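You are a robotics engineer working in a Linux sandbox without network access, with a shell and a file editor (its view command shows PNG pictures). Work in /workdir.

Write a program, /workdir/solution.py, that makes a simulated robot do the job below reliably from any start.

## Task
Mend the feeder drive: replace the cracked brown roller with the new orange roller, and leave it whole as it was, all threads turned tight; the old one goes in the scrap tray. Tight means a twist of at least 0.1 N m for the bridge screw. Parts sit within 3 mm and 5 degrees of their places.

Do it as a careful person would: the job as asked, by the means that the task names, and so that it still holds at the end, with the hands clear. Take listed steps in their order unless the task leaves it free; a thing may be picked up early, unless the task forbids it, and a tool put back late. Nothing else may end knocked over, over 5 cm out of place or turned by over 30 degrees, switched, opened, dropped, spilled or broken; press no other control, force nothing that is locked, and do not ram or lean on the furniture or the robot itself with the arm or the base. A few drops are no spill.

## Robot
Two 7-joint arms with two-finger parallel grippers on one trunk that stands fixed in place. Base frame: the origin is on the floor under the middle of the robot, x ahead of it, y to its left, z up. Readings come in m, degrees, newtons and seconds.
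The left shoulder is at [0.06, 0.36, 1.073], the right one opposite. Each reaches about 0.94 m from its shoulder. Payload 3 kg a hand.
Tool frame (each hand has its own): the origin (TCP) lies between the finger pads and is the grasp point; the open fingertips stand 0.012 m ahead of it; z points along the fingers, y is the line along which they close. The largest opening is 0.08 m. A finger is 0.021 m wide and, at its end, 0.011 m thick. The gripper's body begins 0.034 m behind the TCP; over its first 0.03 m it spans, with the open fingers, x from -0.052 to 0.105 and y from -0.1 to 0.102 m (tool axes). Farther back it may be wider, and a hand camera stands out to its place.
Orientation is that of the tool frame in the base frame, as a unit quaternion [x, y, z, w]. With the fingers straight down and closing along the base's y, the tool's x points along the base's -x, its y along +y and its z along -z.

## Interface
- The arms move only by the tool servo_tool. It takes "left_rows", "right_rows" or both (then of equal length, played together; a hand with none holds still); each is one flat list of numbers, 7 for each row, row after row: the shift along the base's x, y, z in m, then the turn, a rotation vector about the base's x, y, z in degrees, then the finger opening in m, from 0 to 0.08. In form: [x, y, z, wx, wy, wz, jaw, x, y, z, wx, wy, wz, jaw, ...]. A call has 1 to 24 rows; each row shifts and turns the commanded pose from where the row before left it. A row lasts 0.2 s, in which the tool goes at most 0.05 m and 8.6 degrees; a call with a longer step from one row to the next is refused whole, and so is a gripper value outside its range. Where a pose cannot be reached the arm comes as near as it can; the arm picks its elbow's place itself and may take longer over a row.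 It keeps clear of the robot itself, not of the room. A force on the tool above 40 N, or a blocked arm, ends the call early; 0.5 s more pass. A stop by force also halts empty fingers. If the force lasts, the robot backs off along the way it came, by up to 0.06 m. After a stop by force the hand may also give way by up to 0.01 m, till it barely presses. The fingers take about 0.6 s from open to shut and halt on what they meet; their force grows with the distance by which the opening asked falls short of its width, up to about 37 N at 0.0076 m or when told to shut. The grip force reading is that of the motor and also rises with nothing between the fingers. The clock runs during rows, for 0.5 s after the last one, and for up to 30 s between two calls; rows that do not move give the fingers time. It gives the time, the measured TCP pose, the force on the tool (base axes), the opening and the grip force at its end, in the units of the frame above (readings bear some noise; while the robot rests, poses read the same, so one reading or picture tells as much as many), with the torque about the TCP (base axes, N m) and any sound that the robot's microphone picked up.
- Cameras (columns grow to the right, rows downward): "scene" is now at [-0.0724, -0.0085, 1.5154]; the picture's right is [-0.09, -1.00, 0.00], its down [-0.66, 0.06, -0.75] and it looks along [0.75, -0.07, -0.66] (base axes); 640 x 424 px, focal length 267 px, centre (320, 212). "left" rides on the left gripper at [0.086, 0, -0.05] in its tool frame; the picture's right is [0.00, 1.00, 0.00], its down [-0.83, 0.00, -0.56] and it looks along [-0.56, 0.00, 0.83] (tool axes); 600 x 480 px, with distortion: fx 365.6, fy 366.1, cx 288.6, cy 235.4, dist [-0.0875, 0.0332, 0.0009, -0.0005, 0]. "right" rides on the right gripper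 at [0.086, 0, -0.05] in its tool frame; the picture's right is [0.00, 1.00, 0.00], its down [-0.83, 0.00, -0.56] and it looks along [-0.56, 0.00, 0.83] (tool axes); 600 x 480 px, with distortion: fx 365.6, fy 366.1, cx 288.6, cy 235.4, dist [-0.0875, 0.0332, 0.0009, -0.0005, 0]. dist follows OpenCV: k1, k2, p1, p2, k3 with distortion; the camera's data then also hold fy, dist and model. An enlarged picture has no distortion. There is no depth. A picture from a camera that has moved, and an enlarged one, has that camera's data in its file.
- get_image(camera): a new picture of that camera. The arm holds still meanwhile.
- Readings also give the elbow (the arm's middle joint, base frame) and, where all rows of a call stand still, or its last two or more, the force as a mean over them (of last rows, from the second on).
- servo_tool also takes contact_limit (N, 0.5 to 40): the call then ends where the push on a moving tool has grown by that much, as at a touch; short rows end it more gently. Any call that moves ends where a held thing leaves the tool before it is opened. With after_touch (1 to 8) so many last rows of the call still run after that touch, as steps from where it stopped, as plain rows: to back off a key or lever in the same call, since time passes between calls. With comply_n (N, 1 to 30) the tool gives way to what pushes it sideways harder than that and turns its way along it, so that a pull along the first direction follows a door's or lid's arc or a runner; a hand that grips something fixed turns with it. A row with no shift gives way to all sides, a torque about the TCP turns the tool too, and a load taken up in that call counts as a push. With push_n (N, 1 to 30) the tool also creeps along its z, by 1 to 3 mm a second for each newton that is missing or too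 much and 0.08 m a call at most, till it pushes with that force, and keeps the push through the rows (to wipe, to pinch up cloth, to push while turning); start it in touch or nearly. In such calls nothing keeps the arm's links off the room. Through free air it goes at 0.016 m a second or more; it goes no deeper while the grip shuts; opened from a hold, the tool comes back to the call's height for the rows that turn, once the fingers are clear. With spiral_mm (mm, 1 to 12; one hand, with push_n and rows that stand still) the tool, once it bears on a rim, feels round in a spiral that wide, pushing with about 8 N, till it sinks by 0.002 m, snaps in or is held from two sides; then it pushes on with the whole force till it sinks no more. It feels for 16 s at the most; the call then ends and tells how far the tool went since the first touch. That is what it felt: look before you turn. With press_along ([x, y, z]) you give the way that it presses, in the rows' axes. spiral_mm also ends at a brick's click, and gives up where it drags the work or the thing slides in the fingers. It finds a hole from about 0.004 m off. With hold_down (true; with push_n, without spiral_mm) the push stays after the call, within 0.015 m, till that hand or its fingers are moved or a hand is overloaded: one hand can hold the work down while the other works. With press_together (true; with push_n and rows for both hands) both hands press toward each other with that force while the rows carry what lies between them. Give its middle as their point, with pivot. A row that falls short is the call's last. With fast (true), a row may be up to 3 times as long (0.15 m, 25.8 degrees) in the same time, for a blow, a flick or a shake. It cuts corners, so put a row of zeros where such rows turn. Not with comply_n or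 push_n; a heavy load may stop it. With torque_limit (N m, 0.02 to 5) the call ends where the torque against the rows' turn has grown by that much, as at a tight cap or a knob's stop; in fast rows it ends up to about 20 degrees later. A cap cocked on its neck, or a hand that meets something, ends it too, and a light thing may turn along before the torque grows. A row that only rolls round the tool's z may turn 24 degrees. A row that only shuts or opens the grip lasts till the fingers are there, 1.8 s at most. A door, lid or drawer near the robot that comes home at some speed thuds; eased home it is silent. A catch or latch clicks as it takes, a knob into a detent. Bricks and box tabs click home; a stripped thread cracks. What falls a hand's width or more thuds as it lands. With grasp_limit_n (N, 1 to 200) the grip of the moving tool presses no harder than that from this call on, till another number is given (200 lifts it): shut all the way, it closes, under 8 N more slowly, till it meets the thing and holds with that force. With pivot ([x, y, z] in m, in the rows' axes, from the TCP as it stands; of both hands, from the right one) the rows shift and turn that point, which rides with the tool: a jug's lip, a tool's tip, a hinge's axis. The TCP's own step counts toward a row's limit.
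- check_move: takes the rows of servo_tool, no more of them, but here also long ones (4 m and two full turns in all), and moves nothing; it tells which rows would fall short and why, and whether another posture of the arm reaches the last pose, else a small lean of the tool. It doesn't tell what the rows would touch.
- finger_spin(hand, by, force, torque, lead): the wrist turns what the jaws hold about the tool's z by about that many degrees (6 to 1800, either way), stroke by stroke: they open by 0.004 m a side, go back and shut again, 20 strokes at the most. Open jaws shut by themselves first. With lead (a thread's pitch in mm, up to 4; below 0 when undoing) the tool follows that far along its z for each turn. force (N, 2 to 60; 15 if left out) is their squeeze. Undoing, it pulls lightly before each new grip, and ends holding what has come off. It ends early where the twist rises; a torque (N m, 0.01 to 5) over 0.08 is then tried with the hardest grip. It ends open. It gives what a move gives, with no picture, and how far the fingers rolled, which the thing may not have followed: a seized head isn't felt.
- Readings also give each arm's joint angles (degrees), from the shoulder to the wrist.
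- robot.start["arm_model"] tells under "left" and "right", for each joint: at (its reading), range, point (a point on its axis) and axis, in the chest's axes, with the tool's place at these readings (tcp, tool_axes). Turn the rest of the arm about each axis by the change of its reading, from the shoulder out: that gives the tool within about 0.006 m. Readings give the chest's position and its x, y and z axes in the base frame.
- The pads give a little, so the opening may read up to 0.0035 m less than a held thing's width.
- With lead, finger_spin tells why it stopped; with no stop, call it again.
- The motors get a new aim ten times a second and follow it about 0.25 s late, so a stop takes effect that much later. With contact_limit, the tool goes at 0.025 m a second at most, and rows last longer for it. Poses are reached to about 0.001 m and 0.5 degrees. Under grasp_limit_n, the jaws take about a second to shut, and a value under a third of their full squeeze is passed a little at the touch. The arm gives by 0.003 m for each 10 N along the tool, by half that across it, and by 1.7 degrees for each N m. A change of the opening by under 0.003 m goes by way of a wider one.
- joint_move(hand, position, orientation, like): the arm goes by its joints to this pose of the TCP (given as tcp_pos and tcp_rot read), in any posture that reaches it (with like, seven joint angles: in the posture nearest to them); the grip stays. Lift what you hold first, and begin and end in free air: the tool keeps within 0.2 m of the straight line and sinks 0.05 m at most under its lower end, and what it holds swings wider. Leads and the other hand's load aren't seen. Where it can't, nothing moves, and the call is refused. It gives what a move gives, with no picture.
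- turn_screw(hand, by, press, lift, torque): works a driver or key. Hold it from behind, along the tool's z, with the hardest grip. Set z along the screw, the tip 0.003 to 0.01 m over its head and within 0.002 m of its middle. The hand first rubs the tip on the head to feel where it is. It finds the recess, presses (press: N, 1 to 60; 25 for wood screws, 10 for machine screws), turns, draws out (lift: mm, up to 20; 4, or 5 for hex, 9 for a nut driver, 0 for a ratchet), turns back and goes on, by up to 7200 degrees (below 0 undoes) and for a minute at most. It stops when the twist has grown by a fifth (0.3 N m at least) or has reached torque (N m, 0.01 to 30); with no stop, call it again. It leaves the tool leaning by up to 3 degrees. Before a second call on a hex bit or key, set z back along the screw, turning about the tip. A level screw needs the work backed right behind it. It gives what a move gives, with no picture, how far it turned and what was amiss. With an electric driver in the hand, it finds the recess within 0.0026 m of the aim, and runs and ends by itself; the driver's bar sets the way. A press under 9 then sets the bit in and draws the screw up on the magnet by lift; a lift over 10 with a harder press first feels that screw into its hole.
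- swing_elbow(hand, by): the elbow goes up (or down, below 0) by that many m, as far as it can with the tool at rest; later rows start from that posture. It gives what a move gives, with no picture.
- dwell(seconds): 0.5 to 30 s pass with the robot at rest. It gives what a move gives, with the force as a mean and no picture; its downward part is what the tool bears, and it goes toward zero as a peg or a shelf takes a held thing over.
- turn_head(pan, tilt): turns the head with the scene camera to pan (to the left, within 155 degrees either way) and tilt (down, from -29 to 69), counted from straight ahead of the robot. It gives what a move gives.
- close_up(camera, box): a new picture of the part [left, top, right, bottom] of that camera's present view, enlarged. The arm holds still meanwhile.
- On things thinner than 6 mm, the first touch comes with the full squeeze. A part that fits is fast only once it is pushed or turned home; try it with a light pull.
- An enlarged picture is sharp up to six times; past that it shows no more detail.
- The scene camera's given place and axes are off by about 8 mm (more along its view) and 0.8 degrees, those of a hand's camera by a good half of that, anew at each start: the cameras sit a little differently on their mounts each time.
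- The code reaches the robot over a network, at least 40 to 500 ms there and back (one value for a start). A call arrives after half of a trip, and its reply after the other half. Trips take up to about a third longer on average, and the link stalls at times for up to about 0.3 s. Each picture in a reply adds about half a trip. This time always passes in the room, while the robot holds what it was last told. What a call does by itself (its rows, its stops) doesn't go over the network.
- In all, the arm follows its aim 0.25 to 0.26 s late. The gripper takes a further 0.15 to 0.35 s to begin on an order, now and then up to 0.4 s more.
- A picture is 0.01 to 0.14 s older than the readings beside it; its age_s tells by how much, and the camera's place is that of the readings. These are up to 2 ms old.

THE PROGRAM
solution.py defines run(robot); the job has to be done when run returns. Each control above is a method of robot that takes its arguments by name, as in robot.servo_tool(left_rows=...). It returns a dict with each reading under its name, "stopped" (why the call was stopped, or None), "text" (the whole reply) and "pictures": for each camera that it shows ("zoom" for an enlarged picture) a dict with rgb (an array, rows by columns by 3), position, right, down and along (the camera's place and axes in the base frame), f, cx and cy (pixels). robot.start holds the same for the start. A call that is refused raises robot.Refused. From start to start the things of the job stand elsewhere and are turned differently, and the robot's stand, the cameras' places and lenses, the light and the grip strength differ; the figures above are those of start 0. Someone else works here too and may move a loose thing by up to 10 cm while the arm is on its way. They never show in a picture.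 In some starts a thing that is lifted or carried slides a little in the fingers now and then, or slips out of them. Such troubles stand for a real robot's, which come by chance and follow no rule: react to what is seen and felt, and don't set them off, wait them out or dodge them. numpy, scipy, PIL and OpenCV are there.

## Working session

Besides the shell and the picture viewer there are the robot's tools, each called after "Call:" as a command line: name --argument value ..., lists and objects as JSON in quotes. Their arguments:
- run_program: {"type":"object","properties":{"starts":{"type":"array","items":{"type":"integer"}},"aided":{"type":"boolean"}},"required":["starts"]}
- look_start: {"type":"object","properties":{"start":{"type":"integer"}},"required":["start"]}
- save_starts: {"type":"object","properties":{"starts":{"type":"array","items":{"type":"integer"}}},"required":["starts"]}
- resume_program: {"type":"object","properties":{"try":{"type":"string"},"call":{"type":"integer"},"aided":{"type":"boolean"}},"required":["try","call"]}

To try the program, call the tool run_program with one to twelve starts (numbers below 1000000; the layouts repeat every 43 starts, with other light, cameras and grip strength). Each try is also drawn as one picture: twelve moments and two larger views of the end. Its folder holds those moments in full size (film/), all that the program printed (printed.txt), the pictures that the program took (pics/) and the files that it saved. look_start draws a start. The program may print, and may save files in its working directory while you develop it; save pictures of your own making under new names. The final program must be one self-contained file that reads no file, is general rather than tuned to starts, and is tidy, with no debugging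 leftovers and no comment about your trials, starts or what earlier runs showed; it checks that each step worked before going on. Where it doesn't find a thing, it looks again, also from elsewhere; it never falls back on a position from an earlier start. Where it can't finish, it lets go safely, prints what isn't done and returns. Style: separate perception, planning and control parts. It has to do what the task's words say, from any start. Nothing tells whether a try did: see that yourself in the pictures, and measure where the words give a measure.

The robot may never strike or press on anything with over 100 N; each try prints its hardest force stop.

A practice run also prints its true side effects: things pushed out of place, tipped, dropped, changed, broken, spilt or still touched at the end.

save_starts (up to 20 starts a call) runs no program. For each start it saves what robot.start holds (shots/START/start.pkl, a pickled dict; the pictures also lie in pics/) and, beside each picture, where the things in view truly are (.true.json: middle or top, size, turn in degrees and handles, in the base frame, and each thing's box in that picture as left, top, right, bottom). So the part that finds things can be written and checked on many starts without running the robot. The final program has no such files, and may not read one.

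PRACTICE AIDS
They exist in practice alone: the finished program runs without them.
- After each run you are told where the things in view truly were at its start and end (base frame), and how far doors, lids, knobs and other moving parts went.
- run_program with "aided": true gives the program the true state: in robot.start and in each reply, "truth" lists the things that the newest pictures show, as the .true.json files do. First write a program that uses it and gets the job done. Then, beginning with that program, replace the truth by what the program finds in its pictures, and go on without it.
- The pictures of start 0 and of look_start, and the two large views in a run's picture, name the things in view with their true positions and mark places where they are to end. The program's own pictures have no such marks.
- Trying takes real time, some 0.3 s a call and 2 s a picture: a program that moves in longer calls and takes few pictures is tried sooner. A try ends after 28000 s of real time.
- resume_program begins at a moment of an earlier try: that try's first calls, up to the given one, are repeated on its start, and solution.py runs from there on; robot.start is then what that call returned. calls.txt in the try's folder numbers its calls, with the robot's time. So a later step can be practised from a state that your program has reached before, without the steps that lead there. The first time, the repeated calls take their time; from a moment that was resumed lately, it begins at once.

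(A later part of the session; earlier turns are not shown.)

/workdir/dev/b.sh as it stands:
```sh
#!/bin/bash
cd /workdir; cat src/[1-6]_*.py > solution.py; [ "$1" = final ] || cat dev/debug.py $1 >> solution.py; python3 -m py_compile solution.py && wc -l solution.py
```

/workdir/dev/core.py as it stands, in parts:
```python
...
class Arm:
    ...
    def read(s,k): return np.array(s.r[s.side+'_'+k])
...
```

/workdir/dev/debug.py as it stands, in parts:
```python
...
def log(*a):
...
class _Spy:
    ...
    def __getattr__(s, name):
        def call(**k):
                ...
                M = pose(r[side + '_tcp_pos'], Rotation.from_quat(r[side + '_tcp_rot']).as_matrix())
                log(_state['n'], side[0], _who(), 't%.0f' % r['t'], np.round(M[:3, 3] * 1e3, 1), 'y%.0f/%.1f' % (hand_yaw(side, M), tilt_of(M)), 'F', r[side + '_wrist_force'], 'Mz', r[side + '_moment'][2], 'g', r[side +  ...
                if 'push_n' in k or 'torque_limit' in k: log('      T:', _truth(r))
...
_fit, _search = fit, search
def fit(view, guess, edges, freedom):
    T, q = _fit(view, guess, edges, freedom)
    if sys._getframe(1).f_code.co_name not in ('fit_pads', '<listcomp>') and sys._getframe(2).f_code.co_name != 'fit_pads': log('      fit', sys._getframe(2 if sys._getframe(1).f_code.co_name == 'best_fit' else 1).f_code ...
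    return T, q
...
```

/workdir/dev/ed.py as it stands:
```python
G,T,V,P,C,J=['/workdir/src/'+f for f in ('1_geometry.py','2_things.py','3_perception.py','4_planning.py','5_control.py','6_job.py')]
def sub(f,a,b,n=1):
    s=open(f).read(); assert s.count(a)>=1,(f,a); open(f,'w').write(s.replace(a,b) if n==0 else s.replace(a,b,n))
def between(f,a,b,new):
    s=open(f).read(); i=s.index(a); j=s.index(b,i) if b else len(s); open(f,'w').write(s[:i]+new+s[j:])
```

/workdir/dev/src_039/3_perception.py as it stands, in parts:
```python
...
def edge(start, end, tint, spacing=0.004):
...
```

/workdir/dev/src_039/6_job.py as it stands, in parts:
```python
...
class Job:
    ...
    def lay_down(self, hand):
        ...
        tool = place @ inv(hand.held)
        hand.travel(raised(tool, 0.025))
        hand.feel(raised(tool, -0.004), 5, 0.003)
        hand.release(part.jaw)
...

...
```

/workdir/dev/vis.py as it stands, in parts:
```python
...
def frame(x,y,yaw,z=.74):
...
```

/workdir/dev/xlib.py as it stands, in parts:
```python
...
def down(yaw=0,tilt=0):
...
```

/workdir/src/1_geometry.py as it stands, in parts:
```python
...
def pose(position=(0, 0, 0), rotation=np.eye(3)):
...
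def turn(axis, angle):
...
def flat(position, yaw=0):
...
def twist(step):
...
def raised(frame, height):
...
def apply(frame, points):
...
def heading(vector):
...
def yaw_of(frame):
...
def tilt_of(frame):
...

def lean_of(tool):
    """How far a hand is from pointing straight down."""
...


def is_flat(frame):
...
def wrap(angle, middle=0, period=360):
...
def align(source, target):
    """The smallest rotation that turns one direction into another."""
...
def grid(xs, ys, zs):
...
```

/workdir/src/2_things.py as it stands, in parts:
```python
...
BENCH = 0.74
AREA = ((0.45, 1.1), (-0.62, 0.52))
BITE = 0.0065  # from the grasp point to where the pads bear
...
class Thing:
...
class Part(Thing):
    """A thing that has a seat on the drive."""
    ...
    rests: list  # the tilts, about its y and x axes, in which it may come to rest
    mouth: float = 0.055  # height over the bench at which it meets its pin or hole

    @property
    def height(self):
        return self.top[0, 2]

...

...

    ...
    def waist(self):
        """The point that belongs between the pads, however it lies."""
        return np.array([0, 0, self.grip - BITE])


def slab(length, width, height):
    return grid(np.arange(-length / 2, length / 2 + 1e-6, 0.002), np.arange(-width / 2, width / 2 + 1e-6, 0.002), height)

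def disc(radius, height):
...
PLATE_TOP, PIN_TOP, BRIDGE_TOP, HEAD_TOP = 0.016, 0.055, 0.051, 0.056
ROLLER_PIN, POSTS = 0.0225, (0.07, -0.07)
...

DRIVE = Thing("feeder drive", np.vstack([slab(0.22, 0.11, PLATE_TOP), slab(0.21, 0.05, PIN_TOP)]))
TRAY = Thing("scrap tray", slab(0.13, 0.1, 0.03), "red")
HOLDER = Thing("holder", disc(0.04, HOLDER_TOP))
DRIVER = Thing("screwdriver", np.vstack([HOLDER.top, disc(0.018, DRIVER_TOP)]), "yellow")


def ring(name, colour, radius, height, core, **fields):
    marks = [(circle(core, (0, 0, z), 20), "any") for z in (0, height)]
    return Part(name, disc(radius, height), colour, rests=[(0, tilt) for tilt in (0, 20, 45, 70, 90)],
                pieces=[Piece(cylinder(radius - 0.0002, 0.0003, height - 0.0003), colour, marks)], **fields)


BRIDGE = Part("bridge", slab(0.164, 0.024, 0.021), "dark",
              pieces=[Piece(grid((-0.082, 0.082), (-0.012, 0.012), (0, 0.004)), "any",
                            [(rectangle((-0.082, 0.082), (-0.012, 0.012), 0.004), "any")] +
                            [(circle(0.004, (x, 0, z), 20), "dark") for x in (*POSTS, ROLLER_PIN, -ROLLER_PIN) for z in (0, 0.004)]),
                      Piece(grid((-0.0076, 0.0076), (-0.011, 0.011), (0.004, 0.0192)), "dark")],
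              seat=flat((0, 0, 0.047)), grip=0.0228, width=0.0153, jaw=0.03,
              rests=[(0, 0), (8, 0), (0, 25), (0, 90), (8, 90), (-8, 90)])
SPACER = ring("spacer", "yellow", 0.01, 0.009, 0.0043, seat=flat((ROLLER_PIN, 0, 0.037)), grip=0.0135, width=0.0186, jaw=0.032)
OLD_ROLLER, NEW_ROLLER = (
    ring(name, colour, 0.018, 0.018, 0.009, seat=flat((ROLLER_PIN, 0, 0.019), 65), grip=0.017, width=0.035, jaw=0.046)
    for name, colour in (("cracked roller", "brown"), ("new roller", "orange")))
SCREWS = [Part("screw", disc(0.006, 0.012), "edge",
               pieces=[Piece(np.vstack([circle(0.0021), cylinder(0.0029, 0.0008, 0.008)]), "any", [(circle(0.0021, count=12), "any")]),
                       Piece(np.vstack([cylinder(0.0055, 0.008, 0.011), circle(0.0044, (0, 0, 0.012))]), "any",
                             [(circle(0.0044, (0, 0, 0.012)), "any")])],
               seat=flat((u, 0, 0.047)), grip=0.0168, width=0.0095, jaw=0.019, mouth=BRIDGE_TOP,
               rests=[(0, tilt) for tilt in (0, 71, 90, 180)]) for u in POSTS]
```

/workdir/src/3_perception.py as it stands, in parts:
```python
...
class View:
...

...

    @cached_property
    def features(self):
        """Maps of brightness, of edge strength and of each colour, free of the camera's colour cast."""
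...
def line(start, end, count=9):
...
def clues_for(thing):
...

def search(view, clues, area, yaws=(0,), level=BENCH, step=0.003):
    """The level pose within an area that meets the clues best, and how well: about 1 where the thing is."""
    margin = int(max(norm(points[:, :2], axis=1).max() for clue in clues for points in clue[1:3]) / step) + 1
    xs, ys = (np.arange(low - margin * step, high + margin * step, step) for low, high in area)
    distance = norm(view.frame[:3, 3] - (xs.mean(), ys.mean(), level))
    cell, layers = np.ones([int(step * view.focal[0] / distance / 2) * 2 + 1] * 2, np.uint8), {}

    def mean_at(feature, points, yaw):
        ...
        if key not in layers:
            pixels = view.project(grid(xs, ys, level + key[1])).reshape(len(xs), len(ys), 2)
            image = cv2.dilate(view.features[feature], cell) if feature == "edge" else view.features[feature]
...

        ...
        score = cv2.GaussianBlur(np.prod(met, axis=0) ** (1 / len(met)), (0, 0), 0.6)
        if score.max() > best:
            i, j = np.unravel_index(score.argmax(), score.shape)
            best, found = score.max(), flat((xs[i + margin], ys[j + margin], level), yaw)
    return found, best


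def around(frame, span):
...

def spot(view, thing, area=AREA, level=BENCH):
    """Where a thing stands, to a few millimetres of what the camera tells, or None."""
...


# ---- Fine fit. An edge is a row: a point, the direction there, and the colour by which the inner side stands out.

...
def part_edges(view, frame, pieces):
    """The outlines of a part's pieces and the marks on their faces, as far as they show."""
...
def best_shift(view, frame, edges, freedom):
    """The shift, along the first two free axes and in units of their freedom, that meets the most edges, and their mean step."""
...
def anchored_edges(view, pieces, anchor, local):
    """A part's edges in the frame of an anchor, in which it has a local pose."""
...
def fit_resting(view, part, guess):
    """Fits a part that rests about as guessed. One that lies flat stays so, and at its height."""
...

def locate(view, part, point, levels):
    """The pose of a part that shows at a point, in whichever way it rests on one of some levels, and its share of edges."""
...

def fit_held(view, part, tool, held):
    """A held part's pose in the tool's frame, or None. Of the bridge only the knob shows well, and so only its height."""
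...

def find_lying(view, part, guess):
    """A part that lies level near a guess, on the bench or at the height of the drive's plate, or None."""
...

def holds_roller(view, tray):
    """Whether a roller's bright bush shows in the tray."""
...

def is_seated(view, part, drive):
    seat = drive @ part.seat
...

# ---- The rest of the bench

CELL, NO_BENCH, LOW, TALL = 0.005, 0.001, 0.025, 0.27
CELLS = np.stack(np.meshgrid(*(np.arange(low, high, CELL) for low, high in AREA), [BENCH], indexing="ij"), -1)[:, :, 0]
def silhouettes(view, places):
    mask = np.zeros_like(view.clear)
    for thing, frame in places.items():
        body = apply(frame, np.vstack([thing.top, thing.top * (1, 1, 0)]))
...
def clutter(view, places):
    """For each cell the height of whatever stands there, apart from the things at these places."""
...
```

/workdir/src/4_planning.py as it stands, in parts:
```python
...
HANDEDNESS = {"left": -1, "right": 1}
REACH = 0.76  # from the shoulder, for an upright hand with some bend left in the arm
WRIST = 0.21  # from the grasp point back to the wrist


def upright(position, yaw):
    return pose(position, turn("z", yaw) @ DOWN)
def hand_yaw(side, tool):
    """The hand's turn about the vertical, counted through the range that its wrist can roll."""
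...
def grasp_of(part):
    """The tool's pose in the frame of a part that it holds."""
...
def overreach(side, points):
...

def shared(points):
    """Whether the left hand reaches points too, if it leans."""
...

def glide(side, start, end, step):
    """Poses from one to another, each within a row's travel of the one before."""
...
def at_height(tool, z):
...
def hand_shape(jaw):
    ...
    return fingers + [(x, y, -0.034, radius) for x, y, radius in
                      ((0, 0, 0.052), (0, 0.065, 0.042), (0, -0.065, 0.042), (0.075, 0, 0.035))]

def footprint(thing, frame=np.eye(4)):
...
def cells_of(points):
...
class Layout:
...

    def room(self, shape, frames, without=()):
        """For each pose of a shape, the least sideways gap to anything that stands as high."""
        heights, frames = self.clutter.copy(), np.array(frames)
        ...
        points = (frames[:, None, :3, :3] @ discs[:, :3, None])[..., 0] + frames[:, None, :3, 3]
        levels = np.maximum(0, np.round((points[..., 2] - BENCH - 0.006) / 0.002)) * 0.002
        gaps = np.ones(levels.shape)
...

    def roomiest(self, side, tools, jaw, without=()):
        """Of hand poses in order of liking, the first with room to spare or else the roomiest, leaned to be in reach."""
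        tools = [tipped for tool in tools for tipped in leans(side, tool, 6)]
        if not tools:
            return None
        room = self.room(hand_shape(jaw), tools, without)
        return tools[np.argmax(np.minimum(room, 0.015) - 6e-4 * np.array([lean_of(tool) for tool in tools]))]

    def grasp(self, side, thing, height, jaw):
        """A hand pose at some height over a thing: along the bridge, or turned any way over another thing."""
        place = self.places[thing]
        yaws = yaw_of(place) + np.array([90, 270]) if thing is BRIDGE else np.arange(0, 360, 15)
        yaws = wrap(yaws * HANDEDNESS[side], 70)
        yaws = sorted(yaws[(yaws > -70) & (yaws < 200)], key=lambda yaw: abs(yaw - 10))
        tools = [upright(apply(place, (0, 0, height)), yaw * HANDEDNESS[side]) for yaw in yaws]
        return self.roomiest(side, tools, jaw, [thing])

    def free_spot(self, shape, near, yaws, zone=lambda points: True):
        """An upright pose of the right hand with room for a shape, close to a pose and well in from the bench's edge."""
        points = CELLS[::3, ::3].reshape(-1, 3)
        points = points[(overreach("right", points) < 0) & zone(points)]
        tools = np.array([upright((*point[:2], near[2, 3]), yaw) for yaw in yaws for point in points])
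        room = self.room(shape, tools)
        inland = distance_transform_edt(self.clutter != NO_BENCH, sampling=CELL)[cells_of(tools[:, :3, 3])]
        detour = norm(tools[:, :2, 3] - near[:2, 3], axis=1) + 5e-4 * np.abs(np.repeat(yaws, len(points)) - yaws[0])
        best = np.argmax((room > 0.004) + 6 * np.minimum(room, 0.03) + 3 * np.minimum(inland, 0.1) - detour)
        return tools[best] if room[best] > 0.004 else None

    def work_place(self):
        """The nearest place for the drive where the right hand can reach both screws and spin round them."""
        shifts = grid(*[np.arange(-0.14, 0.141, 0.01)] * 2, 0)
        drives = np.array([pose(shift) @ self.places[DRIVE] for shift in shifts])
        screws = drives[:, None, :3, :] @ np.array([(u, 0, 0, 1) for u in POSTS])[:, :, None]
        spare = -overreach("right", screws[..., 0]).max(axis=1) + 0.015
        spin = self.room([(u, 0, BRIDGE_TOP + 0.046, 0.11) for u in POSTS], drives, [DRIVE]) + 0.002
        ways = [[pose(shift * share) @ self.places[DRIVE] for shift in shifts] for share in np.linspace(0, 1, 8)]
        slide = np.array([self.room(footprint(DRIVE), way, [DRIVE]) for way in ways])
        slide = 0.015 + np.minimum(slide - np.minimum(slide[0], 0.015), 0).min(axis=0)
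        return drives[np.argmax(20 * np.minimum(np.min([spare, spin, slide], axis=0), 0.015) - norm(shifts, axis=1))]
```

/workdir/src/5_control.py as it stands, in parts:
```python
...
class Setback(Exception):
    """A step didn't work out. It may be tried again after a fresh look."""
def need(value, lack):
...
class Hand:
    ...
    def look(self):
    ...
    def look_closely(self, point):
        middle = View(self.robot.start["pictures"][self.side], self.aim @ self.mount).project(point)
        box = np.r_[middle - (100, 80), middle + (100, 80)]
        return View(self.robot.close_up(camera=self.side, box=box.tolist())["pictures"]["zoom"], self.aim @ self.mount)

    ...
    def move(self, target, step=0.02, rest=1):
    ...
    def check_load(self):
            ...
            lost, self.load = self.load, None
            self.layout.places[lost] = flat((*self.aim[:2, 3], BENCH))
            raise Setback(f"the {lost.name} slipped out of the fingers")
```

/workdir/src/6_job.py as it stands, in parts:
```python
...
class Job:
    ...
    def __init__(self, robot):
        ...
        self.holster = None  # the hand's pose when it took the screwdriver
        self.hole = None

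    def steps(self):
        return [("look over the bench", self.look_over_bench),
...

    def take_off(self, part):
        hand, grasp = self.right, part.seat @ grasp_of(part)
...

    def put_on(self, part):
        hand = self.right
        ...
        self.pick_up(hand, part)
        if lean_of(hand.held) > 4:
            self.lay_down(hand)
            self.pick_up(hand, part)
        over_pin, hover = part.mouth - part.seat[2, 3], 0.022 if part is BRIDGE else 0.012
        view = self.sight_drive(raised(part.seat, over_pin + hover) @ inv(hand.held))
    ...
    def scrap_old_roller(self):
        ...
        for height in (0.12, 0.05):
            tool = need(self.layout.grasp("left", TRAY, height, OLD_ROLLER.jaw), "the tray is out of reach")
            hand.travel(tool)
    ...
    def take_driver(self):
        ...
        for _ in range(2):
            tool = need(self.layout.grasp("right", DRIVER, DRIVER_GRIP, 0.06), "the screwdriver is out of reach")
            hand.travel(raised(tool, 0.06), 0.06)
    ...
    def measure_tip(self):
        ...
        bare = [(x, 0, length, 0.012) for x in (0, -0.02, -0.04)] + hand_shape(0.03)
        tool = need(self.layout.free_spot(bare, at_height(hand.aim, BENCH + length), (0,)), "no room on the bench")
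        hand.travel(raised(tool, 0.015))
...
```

View /workdir/m.png

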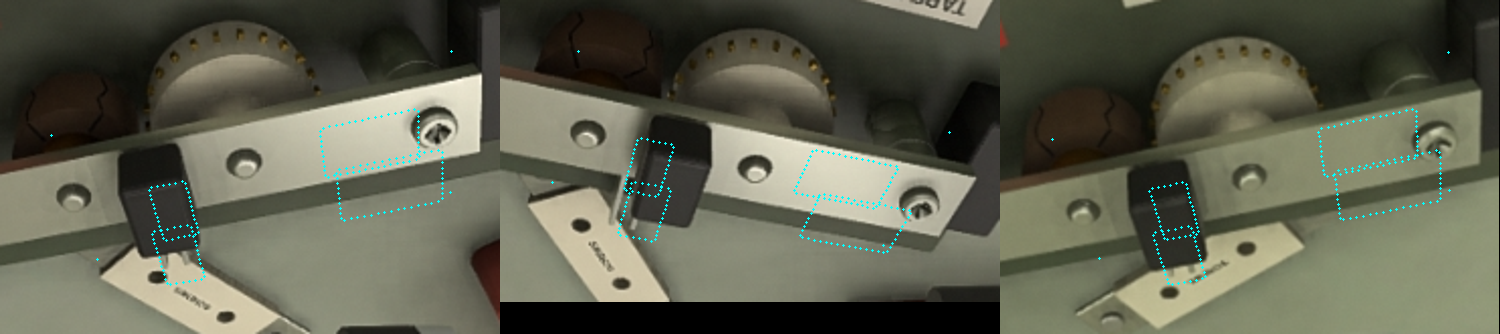

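```bash
cd /workdir && cat > /tmp/p.py <<'EOF'
exec(open('/workdir/dev/ed.py').read())
# ---- things
sub(T,'''    mouth: float = 0.055''','''    steady: float  # the tilt from which it surely drops back upright
    mouth: float = 0.055''')
sub(T,'''DRIVE = Thing("feeder drive", np.vstack([slab(0.22, 0.11, PLATE_TOP), slab(0.21, 0.05, PIN_TOP)]))
''','''DRIVE = Thing("feeder drive", np.vstack([
    slab(0.22, 0.11, PLATE_TOP), slab(0.02, 0.044, 0.05) - (0.096, 0, 0), slab(0.012, 0.024, 0.04) + (0, 0.04, 0),
    disc(0.023, 0.04) - (ROLLER_PIN, 0, 0), *(disc(0.009, 0.047) + (u, 0, 0) for u in POSTS),
    *(disc(0.004, PIN_TOP) + (u, 0, 0) for u in (ROLLER_PIN, -ROLLER_PIN))]))
''')
sub(T,'(0, 20, 45, 70, 90)],\n','(0, 20, 45, 70, 90)], steady=45,\n')
sub(T,'(8, 90), (-8, 90)])','(8, 90), (-8, 90)], steady=60)')
sub(T,'(0, 71, 90, 180)])','(0, 71, 90, 180)], steady=5)')
sub(T,'''BRIDGE = Part("bridge", slab(0.164, 0.024, 0.021), "dark",''','''BRIDGE = Part("bridge", np.vstack([slab(0.016, 0.022, 0.021), slab(0.164, 0.024, 0.004)]), "dark",''')
sub(T,'''    @property
    def corners(self):''','''    @cached_property
    def corners(self):''')
sub(G,'''def lean_of(tool):''','''def pitch_of(tool):
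    """How far a hand is tipped about the fingers' closing line."""
    return np.degrees(np.arctan2(tool[2, 0], -tool[2, 2]))


def lean_of(tool):''')
# ---- perception
between(V,'def locate(','def fit_held','''def supports(part, point):
    """The heights at which a part may rest with its middle at a point of the drive's frame."""
    inside = min(0.11 - abs(point[0]), 0.055 - abs(point[1]))
    on_seat = norm(point[:2] - part.seat[:2, 3]) < 0.01
    rules = [(0, inside < 0.012), (PLATE_TOP, inside > -0.012), (0.037, inside > 0.02), (BRIDGE_TOP, inside > 0.02),
             (part.seat[2, 3], on_seat)]
    return [height for height, holds in rules if holds]


def locate(view, part, point, drive):
    """The pose of a part that shows at a point, whatever it rests on and in whichever way, or None."""
    camera, freedom = view.frame[:3, 3], np.array([0.8, 0.8, 0, 0, 0, 0]) * part.radius
    best, best_score = None, 0.4
    for level, (pitch, roll) in product({0, PLATE_TOP, 0.037, BRIDGE_TOP, part.seat[2, 3]}, part.rests):
        guesses = []
        for yaw in range(0, 360, 4 if part is BRIDGE else 20 if roll % 180 else 360):
            local = pose(rotation=turn("xyz", (roll, pitch, yaw))) @ pose(-part.waist)
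            height = BENCH + level - part.lowest(local)
            anchor = pose(camera + (point - camera) * (height - camera[2]) / (point[2] - camera[2]))
            if level in supports(part, (inv(drive) @ anchor)[:3, 3]):
                edges = anchored_edges(view, part.pieces, anchor, local)
                shift, step = best_shift(view, anchor, edges[::len(edges) // 60 + 1], freedom)
                guesses.append((step, anchor @ twist(shift * freedom) @ local))
        for _, guess in sorted(guesses, key=lambda guess: guess[0])[-2:]:
            found, share = fit_resting(view, part, guess)
            score = share + 0.08 * is_flat(found) - 20 * abs(part.lowest(found) - BENCH - level)
            if score > best_score:
                best, best_score = found, score
    return best


def agree(part, first, second):
    """Whether two poses of a part are alike, as far as its looks tell."""
    axes = np.abs(np.sum(first[:3, :3] * second[:3, :3], axis=0))
    apart = norm(apply(first, part.waist) - apply(second, part.waist))
    return apart < 0.005 and axes[2] > 0.96 and (part is not BRIDGE or axes[0] > 0.996)


def confirm(view, part, place):
    """A part's pose if it is plainly where it's thought to be, else None."""
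    found, share = fit_resting(view, part, place)
    return found if share > 0.5 and agree(part, found, place) else None


''')
sub(T,'''        return np.array([0, 0, self.grip - BITE])
''','''        return np.array([0, 0, self.grip - BITE])

    def lowest(self, frame):
        return apply(frame, self.corners)[:, 2].min()
''')
between(V,'def find_lying','def holds_roller','')
between(V,'def is_seated','# ---- The rest','')
sub(V,'''def search(view, clues, area, yaws=(0,), level=BENCH, step=0.003):
    """The level pose within an area that meets the clues best, and how well: about 1 where the thing is."""''','''def search(view, clues, area, yaws=(0,), step=0.003, doubted=()):
    """The level pose within an area that meets the clues best, and how well: about 1 where the thing is.

    Places that are doubted count for less.
    """''')
sub(V,'ys.mean(), level))','ys.mean(), BENCH))'); sub(V,'level + key[1]','BENCH + key[1]'); sub(V,'ys[j + margin], level)','ys[j + margin], BENCH)')
sub(V,'''        if score.max() > best:''','''        for x, y in doubted:
            score[np.hypot(xs[margin:-margin, None] - x, ys[margin:-margin] - y) < 0.02] *= 0.6
        if score.max() > best:''')
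between(V,'def spot(','# ---- Fine fit','''def spot(view, thing, area=AREA, doubted=()):
    """Where a thing stands, to a few millimetres of what the camera tells, or None."""
    yaws = {DRIVE: range(-180, 180, 4), TRAY: range(-180, 0, 10)}.get(thing, (0,))
    found, score = search(view, clues_for(thing), area, yaws, 0.002 if isinstance(thing, Part) else 0.003, doubted)
    return found if score > (0.35 if isinstance(thing, Part) else 0.5) else None


''')
# ---- planning
sub(P,'''WRIST = 0.21  # from the grasp point back to the wrist
''','''WRIST = 0.21  # from the grasp point back to the wrist
LEAN = 32  # how far a hand may be tipped with its fingertips on the bench
FINGERTIPS = grid((-0.0105, 0.0105), 0, 0.012)
''')
between(P,'def shared(','def glide','''def reaches(side, tool):
    return overreach(side, apply(tool, (0, 0, -WRIST))) < 0.023


def tipped(tool, angle):
    return tool @ pose(rotation=turn("y", angle))


def leans(side, tool, step=3):
    """The pose, tipped ever more about the fingers' closing line, wherever that has the wrist within reach."""
    tools = [tipped(tool, angle) for angle in sorted(range(-24, 25, step), key=abs)]
    return [tool for tool in tools if reaches(side, tool)]


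def leaned(side, tool):
    return next(iter(leans(side, tool)), None)


def handy(side, yaws):
    """Those of some yaws that the wrist rolls to with ease, the easiest first."""
    yaws = wrap(np.asarray(yaws) * HANDEDNESS[side], 65)
    return [yaw * HANDEDNESS[side] for yaw in sorted(yaws, key=lambda yaw: abs(yaw - 10)) if -70 < yaw < 200]


def grasp_on(part, place, yaw, pitch):
    """The hand's pose with a part's waist between the pads, or as near to that as the fingertips can get down."""
    rotation = tipped(upright((0, 0, 0), yaw), pitch)[:3, :3]
    if part is BRIDGE:
        rotation = align(rotation[:, 1], place[:3, 0] * np.sign(place[:3, 0] @ rotation[:, 1])) @ rotation
    tool = pose(apply(place, part.waist), rotation) @ pose((0, 0, -BITE))
    if pitch:
        tool = tool @ pose((np.clip(sunk(tool, part.lowest(place)) / tool[2, 0], -0.005, 0.005), 0, 0))
    return raised(tool, sunk(tool, part.lowest(place)))


def sunk(tool, floor):
    return max(0, floor + 0.0005 - apply(tool, FINGERTIPS)[:, 2].min())


def held_as(part, place, tool):
    """A part's pose in the tool's frame once the fingers have squared it up between them."""
    held = inv(tool) @ place
    return held @ flat((0, 0, 0), heading(-held[1]))


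def setting_down(part, held):
    """The hand's pose that sets a held part down at the origin, as nearly upright as the hand can lean."""
    pitch = pitch_of(inv(held))
    tool = tipped(upright((0, 0, 0), 0), np.clip(pitch, -LEAN, LEAN))
    tool = pose(-apply(tool @ held, part.waist) * (1, 1, 0) + (0, 0, BENCH - part.lowest(tool @ held))) @ tool
    return raised(tool, sunk(tool, BENCH))


''')
sub(P,'''((0, 0, 0.052), (0, 0.065, 0.042), (0, -0.065, 0.042), (0.075, 0, 0.035))]''','''((0, 0, 0.052), (0, 0.065, 0.042), (0, -0.065, 0.042), (0.075, 0, 0.035))] + [(0, 0, -0.15, 0.08)]''')
sub(P,'''    def room(self, shape, frames, without=()):
        """For each pose of a shape, the least sideways gap to anything that stands as high."""''','''    def room(self, shape, frames, without=(), floor=BENCH):
        """For each pose of a shape over a floor, the least sideways gap to anything that stands as high."""''')
sub(P,'levels = np.maximum(0, np.round((points[..., 2] - BENCH - 0.006) / 0.002)) * 0.002','levels = np.round((np.maximum(floor, points[..., 2] - 0.006) - BENCH) / 0.002) * 0.002')
between(P,'    def roomiest(','    def work_place','''    def roomiest(self, side, tools, jaw, without=()):
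        """Of hand poses in order of liking, the first with room to spare or else the roomiest, leaned to be in reach."""
        tools = [leaning for tool in tools for leaning in leans(side, tool, 6)]
        if not tools:
            return None
        room = self.room(hand_shape(jaw), tools, without)
        return tools[np.argmax(np.minimum(room, 0.015) - 6e-4 * np.array([lean_of(tool) for tool in tools]))]

    def over(self, side, thing, height, jaw):
        """A hand pose at some height over a thing, turned any way."""
        point = apply(self.places[thing], (0, 0, height))
        return self.roomiest(side, [upright(point, yaw) for yaw in handy(side, range(0, 360, 15))], jaw, [thing])

    def grasp(self, side, part, jaw):
        """A hand pose on a loose part that has room, and from which the part can be stood upright."""
        place = self.places[part]
        if part is BRIDGE:
            yaws = [yaw for turned in (90, 270) for yaw in handy(side, [yaw_of(place) + turned])]
        else:
            yaws = handy(side, range(0, 360, 15) if abs(place[2, 2]) > 0.98 else heading(place[:, 2]) + np.array([0, 180]))
        tools = [grasp_on(part, place, yaw, pitch) for yaw in yaws for pitch in range(-LEAN, LEAN + 1, 8)]
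        tools = [tool for tool in tools if reaches(side, tool)]
        if not tools:
            return None
        costs = [6e-4 * abs(pitch_of(tool)) + 9e-4 * max(0, lean_of(inv(tool) @ place) - LEAN - part.steady) for tool in tools]
        floor = BENCH if part.lowest(place) < BENCH + 0.008 else part.lowest(place) + 0.004
        return tools[np.argmax(np.minimum(self.room(hand_shape(jaw), tools, [part], floor), 0.015) - np.round(costs, 4))]

    def free_spot(self, side, shape, tool, near, cost=lambda points: 0):
        """Shifts and turns a hand pose to where a shape has room, close to a pose and well in from the bench's edge."""
        points = CELLS[::3, ::3].reshape(-1, 3) * (1, 1, 0)
        points = points[overreach(side, points) < 0]
        turns = np.arange(-180, 180, 30)
        yaws = handy(side, hand_yaw(side, near) + turns)
        tools = np.array([flat(point, yaw) @ tool for yaw in yaws for point in points])
        points = tools[:, :3, 3]
        room = self.room(shape, tools)
        fits = (room > 0.004) & [reaches(side, tool) for tool in tools]
        inland = distance_transform_edt(self.clutter != NO_BENCH, sampling=CELL)[cells_of(points)]
        detour = norm(points[:, :2] - near[:2, 3], axis=1)
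        detour += 5e-4 * np.abs(np.repeat(yaws, len(tools) // len(yaws)) - hand_yaw(side, near))
        stretch = np.maximum(0, overreach(side, points) + WRIST * abs(tool[2, 0]))
        scores = 6 * np.minimum(room, 0.03) + 3 * np.minimum(inland, 0.1) - detour - 3 * stretch - cost(points)
        return tools[fits][np.argmax(scores[fits])] if fits.any() else None

''')
# ---- control
sub(C,'''            self.layout.places[lost] = flat((*self.aim[:2, 3], BENCH))
''','''            self.layout.places[lost] = flat((*self.aim[:2, 3], BENCH), self.yaw - 90)
''')
# ---- job
between(J,'    def take_off(','    def put_on','''    def leads(self, hand, part):
        """Places where a loose part may be: where it was last, then whatever looks like it from farther away."""
        last = self.places[part]
        yield last
        for yaw in (0, 90):
            tool = upright((*last[:2, 3], BENCH + 0.2), yaw * HANDEDNESS[hand.side]) @ pose((0.08, 0, 0))
            tool[0, 3] -= max(0, overreach(hand.side, tool[:3, 3]))
            hand.travel(tool, 0.08)
            yield from self.likenesses(hand.look(), part, around(last, 0.18))
        for view in self.overviews():
            yield from self.likenesses(view, part, around(last, 0.3))

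    def likenesses(self, view, part, area):
        view.clear[silhouettes(view, {thing: place for thing, place in self.places.items() if thing not in (part, DRIVE, TRAY)}) > 0] = 0
        for _ in range(2):
            found = spot(view, part, area, self.doubted)
            if found is not None:
                self.doubted.append(found[:2, 3])
                yield found

    def measure(self, hand, part):
        """A loose part's pose as the hand over it sees it, or None."""
        place, small = self.places[part], part in SCREWS
        view = hand.look_closely(apply(place, part.waist)) if small else hand.look()
        found = confirm(view, part, place)
        if found is not None:
            return found
        found = spot(hand.look() if small else view, part, around(place, 0.05))
        if found is None:
            return None
        point = apply(found, (0, 0, 0.75 * part.height))
        return locate(hand.look_closely(point) if small else view, part, point, self.drive)

    def find(self, hand, part, jaw):
        """Finds a loose part and leaves the open hand over it."""
        last = self.places[part]
        for place in self.leads(hand, part):
            for _ in range(4):
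                self.places[part] = place
                tool = self.layout.grasp(hand.side, part, jaw)
                if tool is None:
                    break
                hand.travel(at_height(tool, max(tool[2, 3] + 0.05, self.layout.clearing(hand_shape(jaw), tool))), jaw)
                place, before = self.measure(hand, part), place
                if place is None:
                    break
                if agree(part, place, before):
                    self.places[part] = place
                    return
        self.places[part] = last
        raise Setback(f"can't find the {part.name}")

    def pick_up(self, hand, part):
        jaw = part.jaw + 0.01
        self.find(hand, part, jaw)
        tool = need(self.layout.grasp(hand.side, part, jaw), f"the {part.name} is out of reach")
        hand.move(at_height(tool, hand.aim[2, 3]), rest=0)
        hand.move(raised(tool, 0.025), rest=0)
        hand.descend(tool, part)
        hand.pinch(part.name, part.width)
        hand.load, hand.held = part, held_as(part, self.places.pop(part), hand.aim)
        self.doubted.clear()
        hand.move(raised(hand.aim, 0.012), 0.01, rest=0)

    def lay_down(self, hand):
        """Stands the held part on a free spot; only the cracked roller goes where the left hand can take it over."""
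        part = hand.load

        def cost(points):
            beyond = overreach("left", points) - 0.06
            return 20 * np.maximum(0, beyond) if part is OLD_ROLLER else 0.5 * (beyond < 0.03)

        shape = hand_shape(part.jaw + 0.01) + footprint(part, hand.held)
        tool = need(self.layout.free_spot(hand.side, shape, setting_down(part, hand.held), hand.aim, cost), "no room on the bench")
        hand.travel(raised(tool, 0.012))
        hand.feel(raised(tool, -0.004), 5, 0.003)
        hand.release(part.jaw)
        self.places[part] = flat((*apply(tool @ hand.held, part.waist)[:2], BENCH), yaw_of(tool @ hand.held))
        hand.move(raised(hand.aim, 0.04), rest=0)

    def take_off(self, part):
        hand, grasp = self.right, part.seat @ grasp_of(part)
        if part in self.stack:
            self.sight_drive(at_height(grasp, 0.115 if BRIDGE in self.stack else 0.09), part.jaw)
            hand.move(raised(self.drive @ grasp, 0.03), rest=0)
            hand.descend(self.drive @ grasp, part)
            hand.pinch(part.name, part.width)
            held = inv(hand.aim) @ self.drive @ part.seat
            if hand.feel(raised(hand.aim, 0.004), 7):
                self.threaded |= {part} & set(SCREWS)
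                raise Setback(f"the {part.name} doesn't lift")
            hand.load, hand.held = part, held
            self.stack.remove(part)
            hand.feel(raised(hand.aim, part.mouth - part.seat[2, 3] + 0.004), 10)
        else:
            self.pick_up(hand, part)
        self.lay_down(hand)

''')
sub(J,'''        if lean_of(hand.held) > 4:
            self.lay_down(hand)
            self.pick_up(hand, part)
''','''        for _ in range(4):
            if lean_of(hand.held) > 4:
                self.lay_down(hand)
                self.pick_up(hand, part)
''')
sub(J,'''        self.hole = None
''','''        self.hole = None
        self.doubted = []  # places where a lost part was looked for
''')
sub(J,'self.layout.grasp("left", TRAY','self.layout.over("left", TRAY'); sub(J,'self.layout.grasp("right", DRIVER','self.layout.over("right", DRIVER')
sub(J,'self.layout.free_spot(bare, at_height(hand.aim, BENCH + length), (0,))','self.layout.free_spot("right", bare, upright((0, 0, BENCH + length), 0), hand.aim)')
sub(J,'hand.travel(at_height(tool, max(tool[2, 3] + 0.05, self.layout.clearing(hand_shape(jaw), tool))), jaw)','hand.travel(self.layout.above(hand_shape(jaw), raised(tool, 0.05)), jaw)')
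sub(P,'''    def roomiest(''','''    def above(self, shape, tool):
        """A pose, raised as far as it takes to give a shape room."""
        tools = [raised(tool, rise) for rise in np.arange(0, 0.25, 0.01)]
        return tools[np.argmax(self.room(shape, tools) > 0.003)]

    def roomiest(''')
EOF
python3 /tmp/p.py; grep -n "fit_lying\|find_lying\|shared(" src/*.py; dev/b.sh
```

```text
1596 solution.py
```

```bash
cd /workdir && cat > /tmp/p.py <<'EOF'
exec(open('/workdir/dev/ed.py').read())
between(P,'    def room(','        for thing, frame in places.items():','''    def everything(self, without=()):
        """The poses of the things, those on the drive included."""
        places = {thing: frame for thing, frame in self.places.items() if thing not in without}
        if DRIVE in places:
            places.update({part: places[DRIVE] @ part.seat for part in self.stack if part not in without})
        return places

    def room(self, shape, frames, without=(), floor=BENCH):
        """For each pose of a shape over a floor, the least sideways gap to anything that stands as high."""
        heights, frames = self.clutter.copy(), np.array(frames)
''')
sub(P,'        for thing, frame in places.items():','        for thing, frame in self.everything(without).items():')
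between(J,'    def likenesses(','    def find(','''    def unlike_others(self, view, part):
        """A view in which the things that might be taken for a part are masked."""
        others = {thing: place for thing, place in self.layout.everything([part]).items() if thing not in (DRIVE, BRIDGE, TRAY)}
        view.clear[cv2.dilate(silhouettes(view, others), np.ones((9, 9), np.uint8)) > 0] = 0
        return view

    def likenesses(self, view, part, area):
        self.unlike_others(view, part)
        for _ in range(2):
            found = spot(view, part, area, self.doubted)
            if found is not None:
                self.doubted.append(found[:2, 3])
                yield found

    def measure(self, hand, part):
        """A loose part's pose as the hand over it sees it, or None."""
        place, small = self.places[part], part in SCREWS
        view = hand.look_closely(apply(place, part.waist)) if small else hand.look()
        found = confirm(view, part, place)
        if found is not None:
            return found
        found = spot(self.unlike_others(hand.look() if small else view, part), part, around(place, 0.05))
        if found is None:
            return None
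        point = apply(found, (0, 0, 0.75 * part.height))
        return locate(hand.look_closely(point) if small else view, part, point, self.drive)

''')
sub(J,'''        hand.move(at_height(tool, hand.aim[2, 3]), rest=0)
        hand.move(raised(tool, 0.025), rest=0)
''','''        hand.travel(raised(tool, 0.025))
''')
sub(C,'''        box = np.r_[middle - (100, 80), middle + (100, 80)]
''','''        middle = np.clip(middle, (100, 80), (500, 400))
        box = np.r_[middle - (100, 80), middle + (100, 80)]
''')
sub('/workdir/dev/debug.py','''def search(view, clues''','''_locate = locate
def locate(view, part, *a):
    global _quiet
    _quiet = True; T = _locate(view, part, *a); _quiet = False
    log('      locate', part.name, None if T is None else (np.round(apply(T, (0, 0, part.height / 2)) * 1e3, 1), 'y%.0f/%.0f q%.2f' % (yaw_of(T), tilt_of(T), _fit(view, T, part_edges(view, T, part.pieces), (1e-5,) * 6)[1]))); return T
_quiet = False
def search(view, clues''')
sub('/workdir/dev/debug.py',"    if sys._getframe(1).f_code.co_name not in","    if not _quiet and sys._getframe(1).f_code.co_name not in")
sub('/workdir/dev/debug.py',"hand_yaw(side, M), tilt_of(M))","hand_yaw(side, M), lean_of(M))")
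EOF
python3 /tmp/p.py; dev/b.sh
```

```text
1612 solution.py
```

Call:
run_program --starts '[0,1,10]' --aided true

```text
start 0: the program crashed; ended at 346 s after 171 calls; force stops 0; side effects: none; picture: runs/043_start0/film.png
truly, at the start (base frame, m): feeder drive base middle [0.826, -0.167, 0.767], turned -36.0 degrees; tape sprocket middle [0.808, -0.154, 0.772], turned -36.0 degrees; new orange roller middle [0.697, -0.413, 0.749], turned -144.0 degrees; brass spacer middle [0.844, -0.18, 0.781], turned -36.0 degrees; steel bridge middle [0.826, -0.167, 0.797], turned -36.0 degrees; bridge screw middle [0.769, -0.126, 0.789], turned -36.0 degrees; bridge screw middle [0.883, -0.208, 0.789], turned -36.0 degrees; cracked brown roller middle [0.844, -0.18, 0.768], turned -36.0 degrees; scrap top [0.78, 0.055, 0.744], turned 74.0 degrees; cross screwdriver middle [0.832, -0.356, 0.846], turned -107.0 degrees; scrap tray middle [0.78, 0.055, 0.755], turned 74.0 degrees
truly, at the end (base frame, m): feeder drive base middle [0.745, -0.169, 0.767], turned -36.0 degrees; tape sprocket middle [0.727, -0.156, 0.772], turned -36.0 degrees; new orange roller middle [0.697, -0.413, 0.749], turned -144.0 degrees; brass spacer middle [0.706, -0.23, 0.744], turned -36.0 degrees; steel bridge middle [0.689, -0.274, 0.75], turned -6.0 degrees; bridge screw middle [0.69, -0.319, 0.746], turned -31.0 degrees; bridge screw middle [0.692, -0.245, 0.746], turned 1.0 degrees; cracked brown roller middle [0.787, 0.053, 0.753], turned -7.0 degrees; scrap top [0.781, 0.054, 0.744], turned 74.0 degrees; cross screwdriver middle [0.832, -0.356, 0.846], turned -107.0 degrees
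ine 203, in _run_module_as_main
  File "<frozen runpy>", line 88, in _run_code
  File "solution.py", line 1608, in run
    _state['robot'] = robot = _Spy(robot); _state['job'] = job = Job(robot); job.run()
                                                                             ~~~~~~~^^
  File "solution.py", line 1091, in run
    if undone or not self.attempt(name, step):
                     ~~~~~~~~~~~~^^^^^^^^^^^^
  File "solution.py", line 1605, in attempt
    log('=====', _state['n'], name); return _attempt(self, name, step)
                                            ~~~~~~~~^^^^^^^^^^^^^^^^^^
  File "solution.py", line 1101, in attempt
    step()
    ~~~~^^
  File "solution.py", line 1079, in <lambda>
    ("put on the new roller", lambda: self.put_on(NEW_ROLLER)),
                                      ~~~~~~~~~~~^^^^^^^^^^^^
  File "solution.py", line 1417, in put_on
    self.pick_up(hand, part)
    ~~~~~~~~~~~~^^^^^^^^^^^^
  File "solution.py", line 1370, in pick_up
    self.find(hand, part, jaw)
    ~~~~~~~~~^^^^^^^^^^^^^^^^^
  File "solution.py", line 1359, in find
    place, before = self.measure(hand, part), place
                    ~~~~~~~~~~~~^^^^^^^^^^^^
  File "solution.py", line 1347, in measure
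    return locate(hand.look_closely(point) if small else view, part, point, self.drive)
  File "solution.py", line 1593, in locate
    log('      locate', part.name, None if T is None else (np.round(apply(T, (0, 0, part.height / 2)) * 1e3, 1), 'y%.0f/%.0f q%.2f' % (yaw_of(T), tilt_of(T), _fit(view, T, part_edges(view, T, part.pieces), (1e-5,) * 6)[1]))); return T
                                                                                                                                                              ~~~~^^^^^^^^^^^^^^^^^^^^^^^^^^^^^^^^^^^^^^^^^^^^^^^^^^^^^^^^
  File "solution.py", line 469, in fit
    change = best_shift(view, guess, edges, freedom)[0]
             ~~~~~~~~~~^^^^^^^^^^^^^^^^^^^^^^^^^^^^^
  File "solution.py", line 441, in best_shift
    shifts = np.stack(np.meshgrid(*ranges), -1).reshape(-1, len(axes))
             ~~~~~~~~^^^^^^^^^^^^^^^^^^^^^^^^^^
    raise ValueError('need at least one array to stack')
ValueError: need at least one array to stack

start 1: the program crashed; ended at 367 s after 178 calls; force stops 0; side effects: none; picture: runs/043_start1/film.png
truly, at the start (base frame, m): feeder drive base middle [0.73, -0.023, 0.767], turned -139.0 degrees; tape sprocket middle [0.747, -0.008, 0.772], turned -139.0 degrees; new orange roller middle [0.701, -0.25, 0.749], turned -16.0 degrees; brass spacer middle [0.713, -0.038, 0.781], turned -139.0 degrees; steel bridge middle [0.73, -0.023, 0.797], turned -139.0 degrees; bridge screw middle [0.782, 0.023, 0.789], turned -139.0 degrees; bridge screw middle [0.677, -0.069, 0.789], turned -139.0 degrees; cracked brown roller middle [0.713, -0.038, 0.768], turned -139.0 degrees; scrap top [0.85, 0.3, 0.744], turned -90.0 degrees; cross screwdriver middle [0.832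, -0.255, 0.846], turned -107.0 degrees; scrap tray middle [0.85, 0.3, 0.755], turned -90.0 degrees
truly, at the end (base frame, m): feeder drive base middle [0.704, -0.102, 0.767], turned -138.0 degrees; tape sprocket middle [0.721, -0.088, 0.772], turned -138.0 degrees; new orange roller middle [0.701, -0.25, 0.749], turned -16.0 degrees; steel bridge middle [0.705, -0.38, 0.75], turned -138.0 degrees; bridge screw middle [0.736, -0.295, 0.744], turned 145.0 degrees; bridge screw middle [0.691, -0.319, 0.746], turned -93.0 degrees; cracked brown roller middle [0.861, 0.293, 0.753], turned -168.0 degrees; scrap top [0.85, 0.3, 0.744], turned -90.0 degrees; cross screwdriver middle [0.832, -0.255, 0.846], turned -107.0 degrees
ine 203, in _run_module_as_main
  File "<frozen runpy>", line 88, in _run_code
  File "solution.py", line 1608, in run
    _state['robot'] = robot = _Spy(robot); _state['job'] = job = Job(robot); job.run()
                                                                             ~~~~~~~^^
  File "solution.py", line 1091, in run
    if undone or not self.attempt(name, step):
                     ~~~~~~~~~~~~^^^^^^^^^^^^
  File "solution.py", line 1605, in attempt
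    log('=====', _state['n'], name); return _attempt(self, name, step)
                                            ~~~~~~~~^^^^^^^^^^^^^^^^^^
  File "solution.py", line 1101, in attempt
    step()
    ~~~~^^
  File "solution.py", line 1079, in <lambda>
    ("put on the new roller", lambda: self.put_on(NEW_ROLLER)),
                                      ~~~~~~~~~~~^^^^^^^^^^^^
  File "solution.py", line 1417, in put_on
    self.pick_up(hand, part)
    ~~~~~~~~~~~~^^^^^^^^^^^^
  File "solution.py", line 1370, in pick_up
    self.find(hand, part, jaw)
    ~~~~~~~~~^^^^^^^^^^^^^^^^^
  File "solution.py", line 1359, in find
    place, before = self.measure(hand, part), place
                    ~~~~~~~~~~~~^^^^^^^^^^^^
  File "solution.py", line 1347, in measure
    return locate(hand.look_closely(point) if small else view, part, point, self.drive)
  File "solution.py", line 1593, in locate
    log('      locate', part.name, None if T is None else (np.round(apply(T, (0, 0, part.height / 2)) * 1e3, 1), 'y%.0f/%.0f q%.2f' % (yaw_of(T), tilt_of(T), _fit(view, T, part_edges(view, T, part.pieces), (1e-5,) * 6)[1]))); return T
                                                                                                                                                              ~~~~^^^^^^^^^^^^^^^^^^^^^^^^^^^^^^^^^^^^^^^^^^^^^^^^^^^^^^^^
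  File "solution.py", line 469, in fit
    change = best_shift(view, guess, edges, freedom)[0]
             ~~~~~~~~~~^^^^^^^^^^^^^^^^^^^^^^^^^^^^^
  File "solution.py", line 441, in best_shift
    shifts = np.stack(np.meshgrid(*ranges), -1).reshape(-1, len(axes))
             ~~~~~~~~^^^^^^^^^^^^^^^^^^^^^^^^^^
    raise ValueError('need at least one array to stack')
ValueError: need at least one array to stack

start 10: the program crashed; ended at 355 s after 176 calls; force stops 0; side effects: none; picture: runs/043_start10/film.png
truly, at the start (base frame, m): feeder drive base middle [0.743, -0.002, 0.767], turned -93.0 degrees; tape sprocket middle [0.744, 0.021, 0.772], turned -93.0 degrees; new orange roller middle [0.667, -0.179, 0.749], turned 127.0 degrees; brass spacer middle [0.742, -0.024, 0.781], turned -93.0 degrees; steel bridge middle [0.743, -0.002, 0.797], turned -93.0 degrees; bridge screw middle [0.747, 0.068, 0.789], turned -93.0 degrees; bridge screw middle [0.74, -0.072, 0.789], turned -93.0 degrees; cracked brown roller middle [0.742, -0.024, 0.768], turned -93.0 degrees; scrap top [0.85, 0.3, 0.744], turned -90.0 degrees; cross screwdriver middle [0.832, -0.255, 0.846], turned -107.0 degrees; scrap tray middle [0.85, 0.3, 0.755], turned -90.0 degrees
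truly, at the end (base frame, m): feeder drive base middle [0.704, -0.031, 0.767], turned -94.0 degrees; tape sprocket middle [0.706, -0.009, 0.772], turned -94.0 degrees; new orange roller middle [0.634, -0.217, 0.749], turned 130.0 degrees; steel bridge middle [0.78, -0.155, 0.75], turned -124.0 degrees; bridge screw middle [0.688, -0.214, 0.746], turned 46.0 degrees; bridge screw middle [0.706, -0.26, 0.746], turned -66.0 degrees; cracked brown roller middle [0.856, 0.299, 0.753], turned -170.0 degrees; scrap top [0.85, 0.3, 0.744], turned -90.0 degrees; cross screwdriver middle [0.832, -0.255, 0.846], turned -107.0 degrees
ine 203, in _run_module_as_main
  File "<frozen runpy>", line 88, in _run_code
  File "solution.py", line 1608, in run
    _state['robot'] = robot = _Spy(robot); _state['job'] = job = Job(robot); job.run()
                                                                             ~~~~~~~^^
  File "solution.py", line 1091, in run
    if undone or not self.attempt(name, step):
                     ~~~~~~~~~~~~^^^^^^^^^^^^
  File "solution.py", line 1605, in attempt
    log('=====', _state['n'], name); return _attempt(self, name, step)
                                            ~~~~~~~~^^^^^^^^^^^^^^^^^^
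  File "solution.py", line 1101, in attempt
    step()
    ~~~~^^
  File "solution.py", line 1079, in <lambda>
    ("put on the new roller", lambda: self.put_on(NEW_ROLLER)),
                                      ~~~~~~~~~~~^^^^^^^^^^^^
  File "solution.py", line 1417, in put_on
    self.pick_up(hand, part)
    ~~~~~~~~~~~~^^^^^^^^^^^^
  File "solution.py", line 1370, in pick_up
    self.find(hand, part, jaw)
    ~~~~~~~~~^^^^^^^^^^^^^^^^^
  File "solution.py", line 1359, in find
    place, before = self.measure(hand, part), place
                    ~~~~~~~~~~~~^^^^^^^^^^^^
  File "solution.py", line 1347, in measure
    return locate(hand.look_closely(point) if small else view, part, point, self.drive)
  File "solution.py", line 1593, in locate
    log('      locate', part.name, None if T is None else (np.round(apply(T, (0, 0, part.height / 2)) * 1e3, 1), 'y%.0f/%.0f q%.2f' % (yaw_of(T), tilt_of(T), _fit(view, T, part_edges(view, T, part.pieces), (1e-5,) * 6)[1]))); return T
                                                                                                                                                              ~~~~^^^^^^^^^^^^^^^^^^^^^^^^^^^^^^^^^^^^^^^^^^^^^^^^^^^^^^^^
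  File "solution.py", line 469, in fit
    change = best_shift(view, guess, edges, freedom)[0]
             ~~~~~~~~~~^^^^^^^^^^^^^^^^^^^^^^^^^^^^^
  File "solution.py", line 441, in best_shift
    shifts = np.stack(np.meshgrid(*ranges), -1).reshape(-1, len(axes))
             ~~~~~~~~^^^^^^^^^^^^^^^^^^^^^^^^^^
    raise ValueError('need at least one array to stack')
ValueError: need at least one array to stack
```

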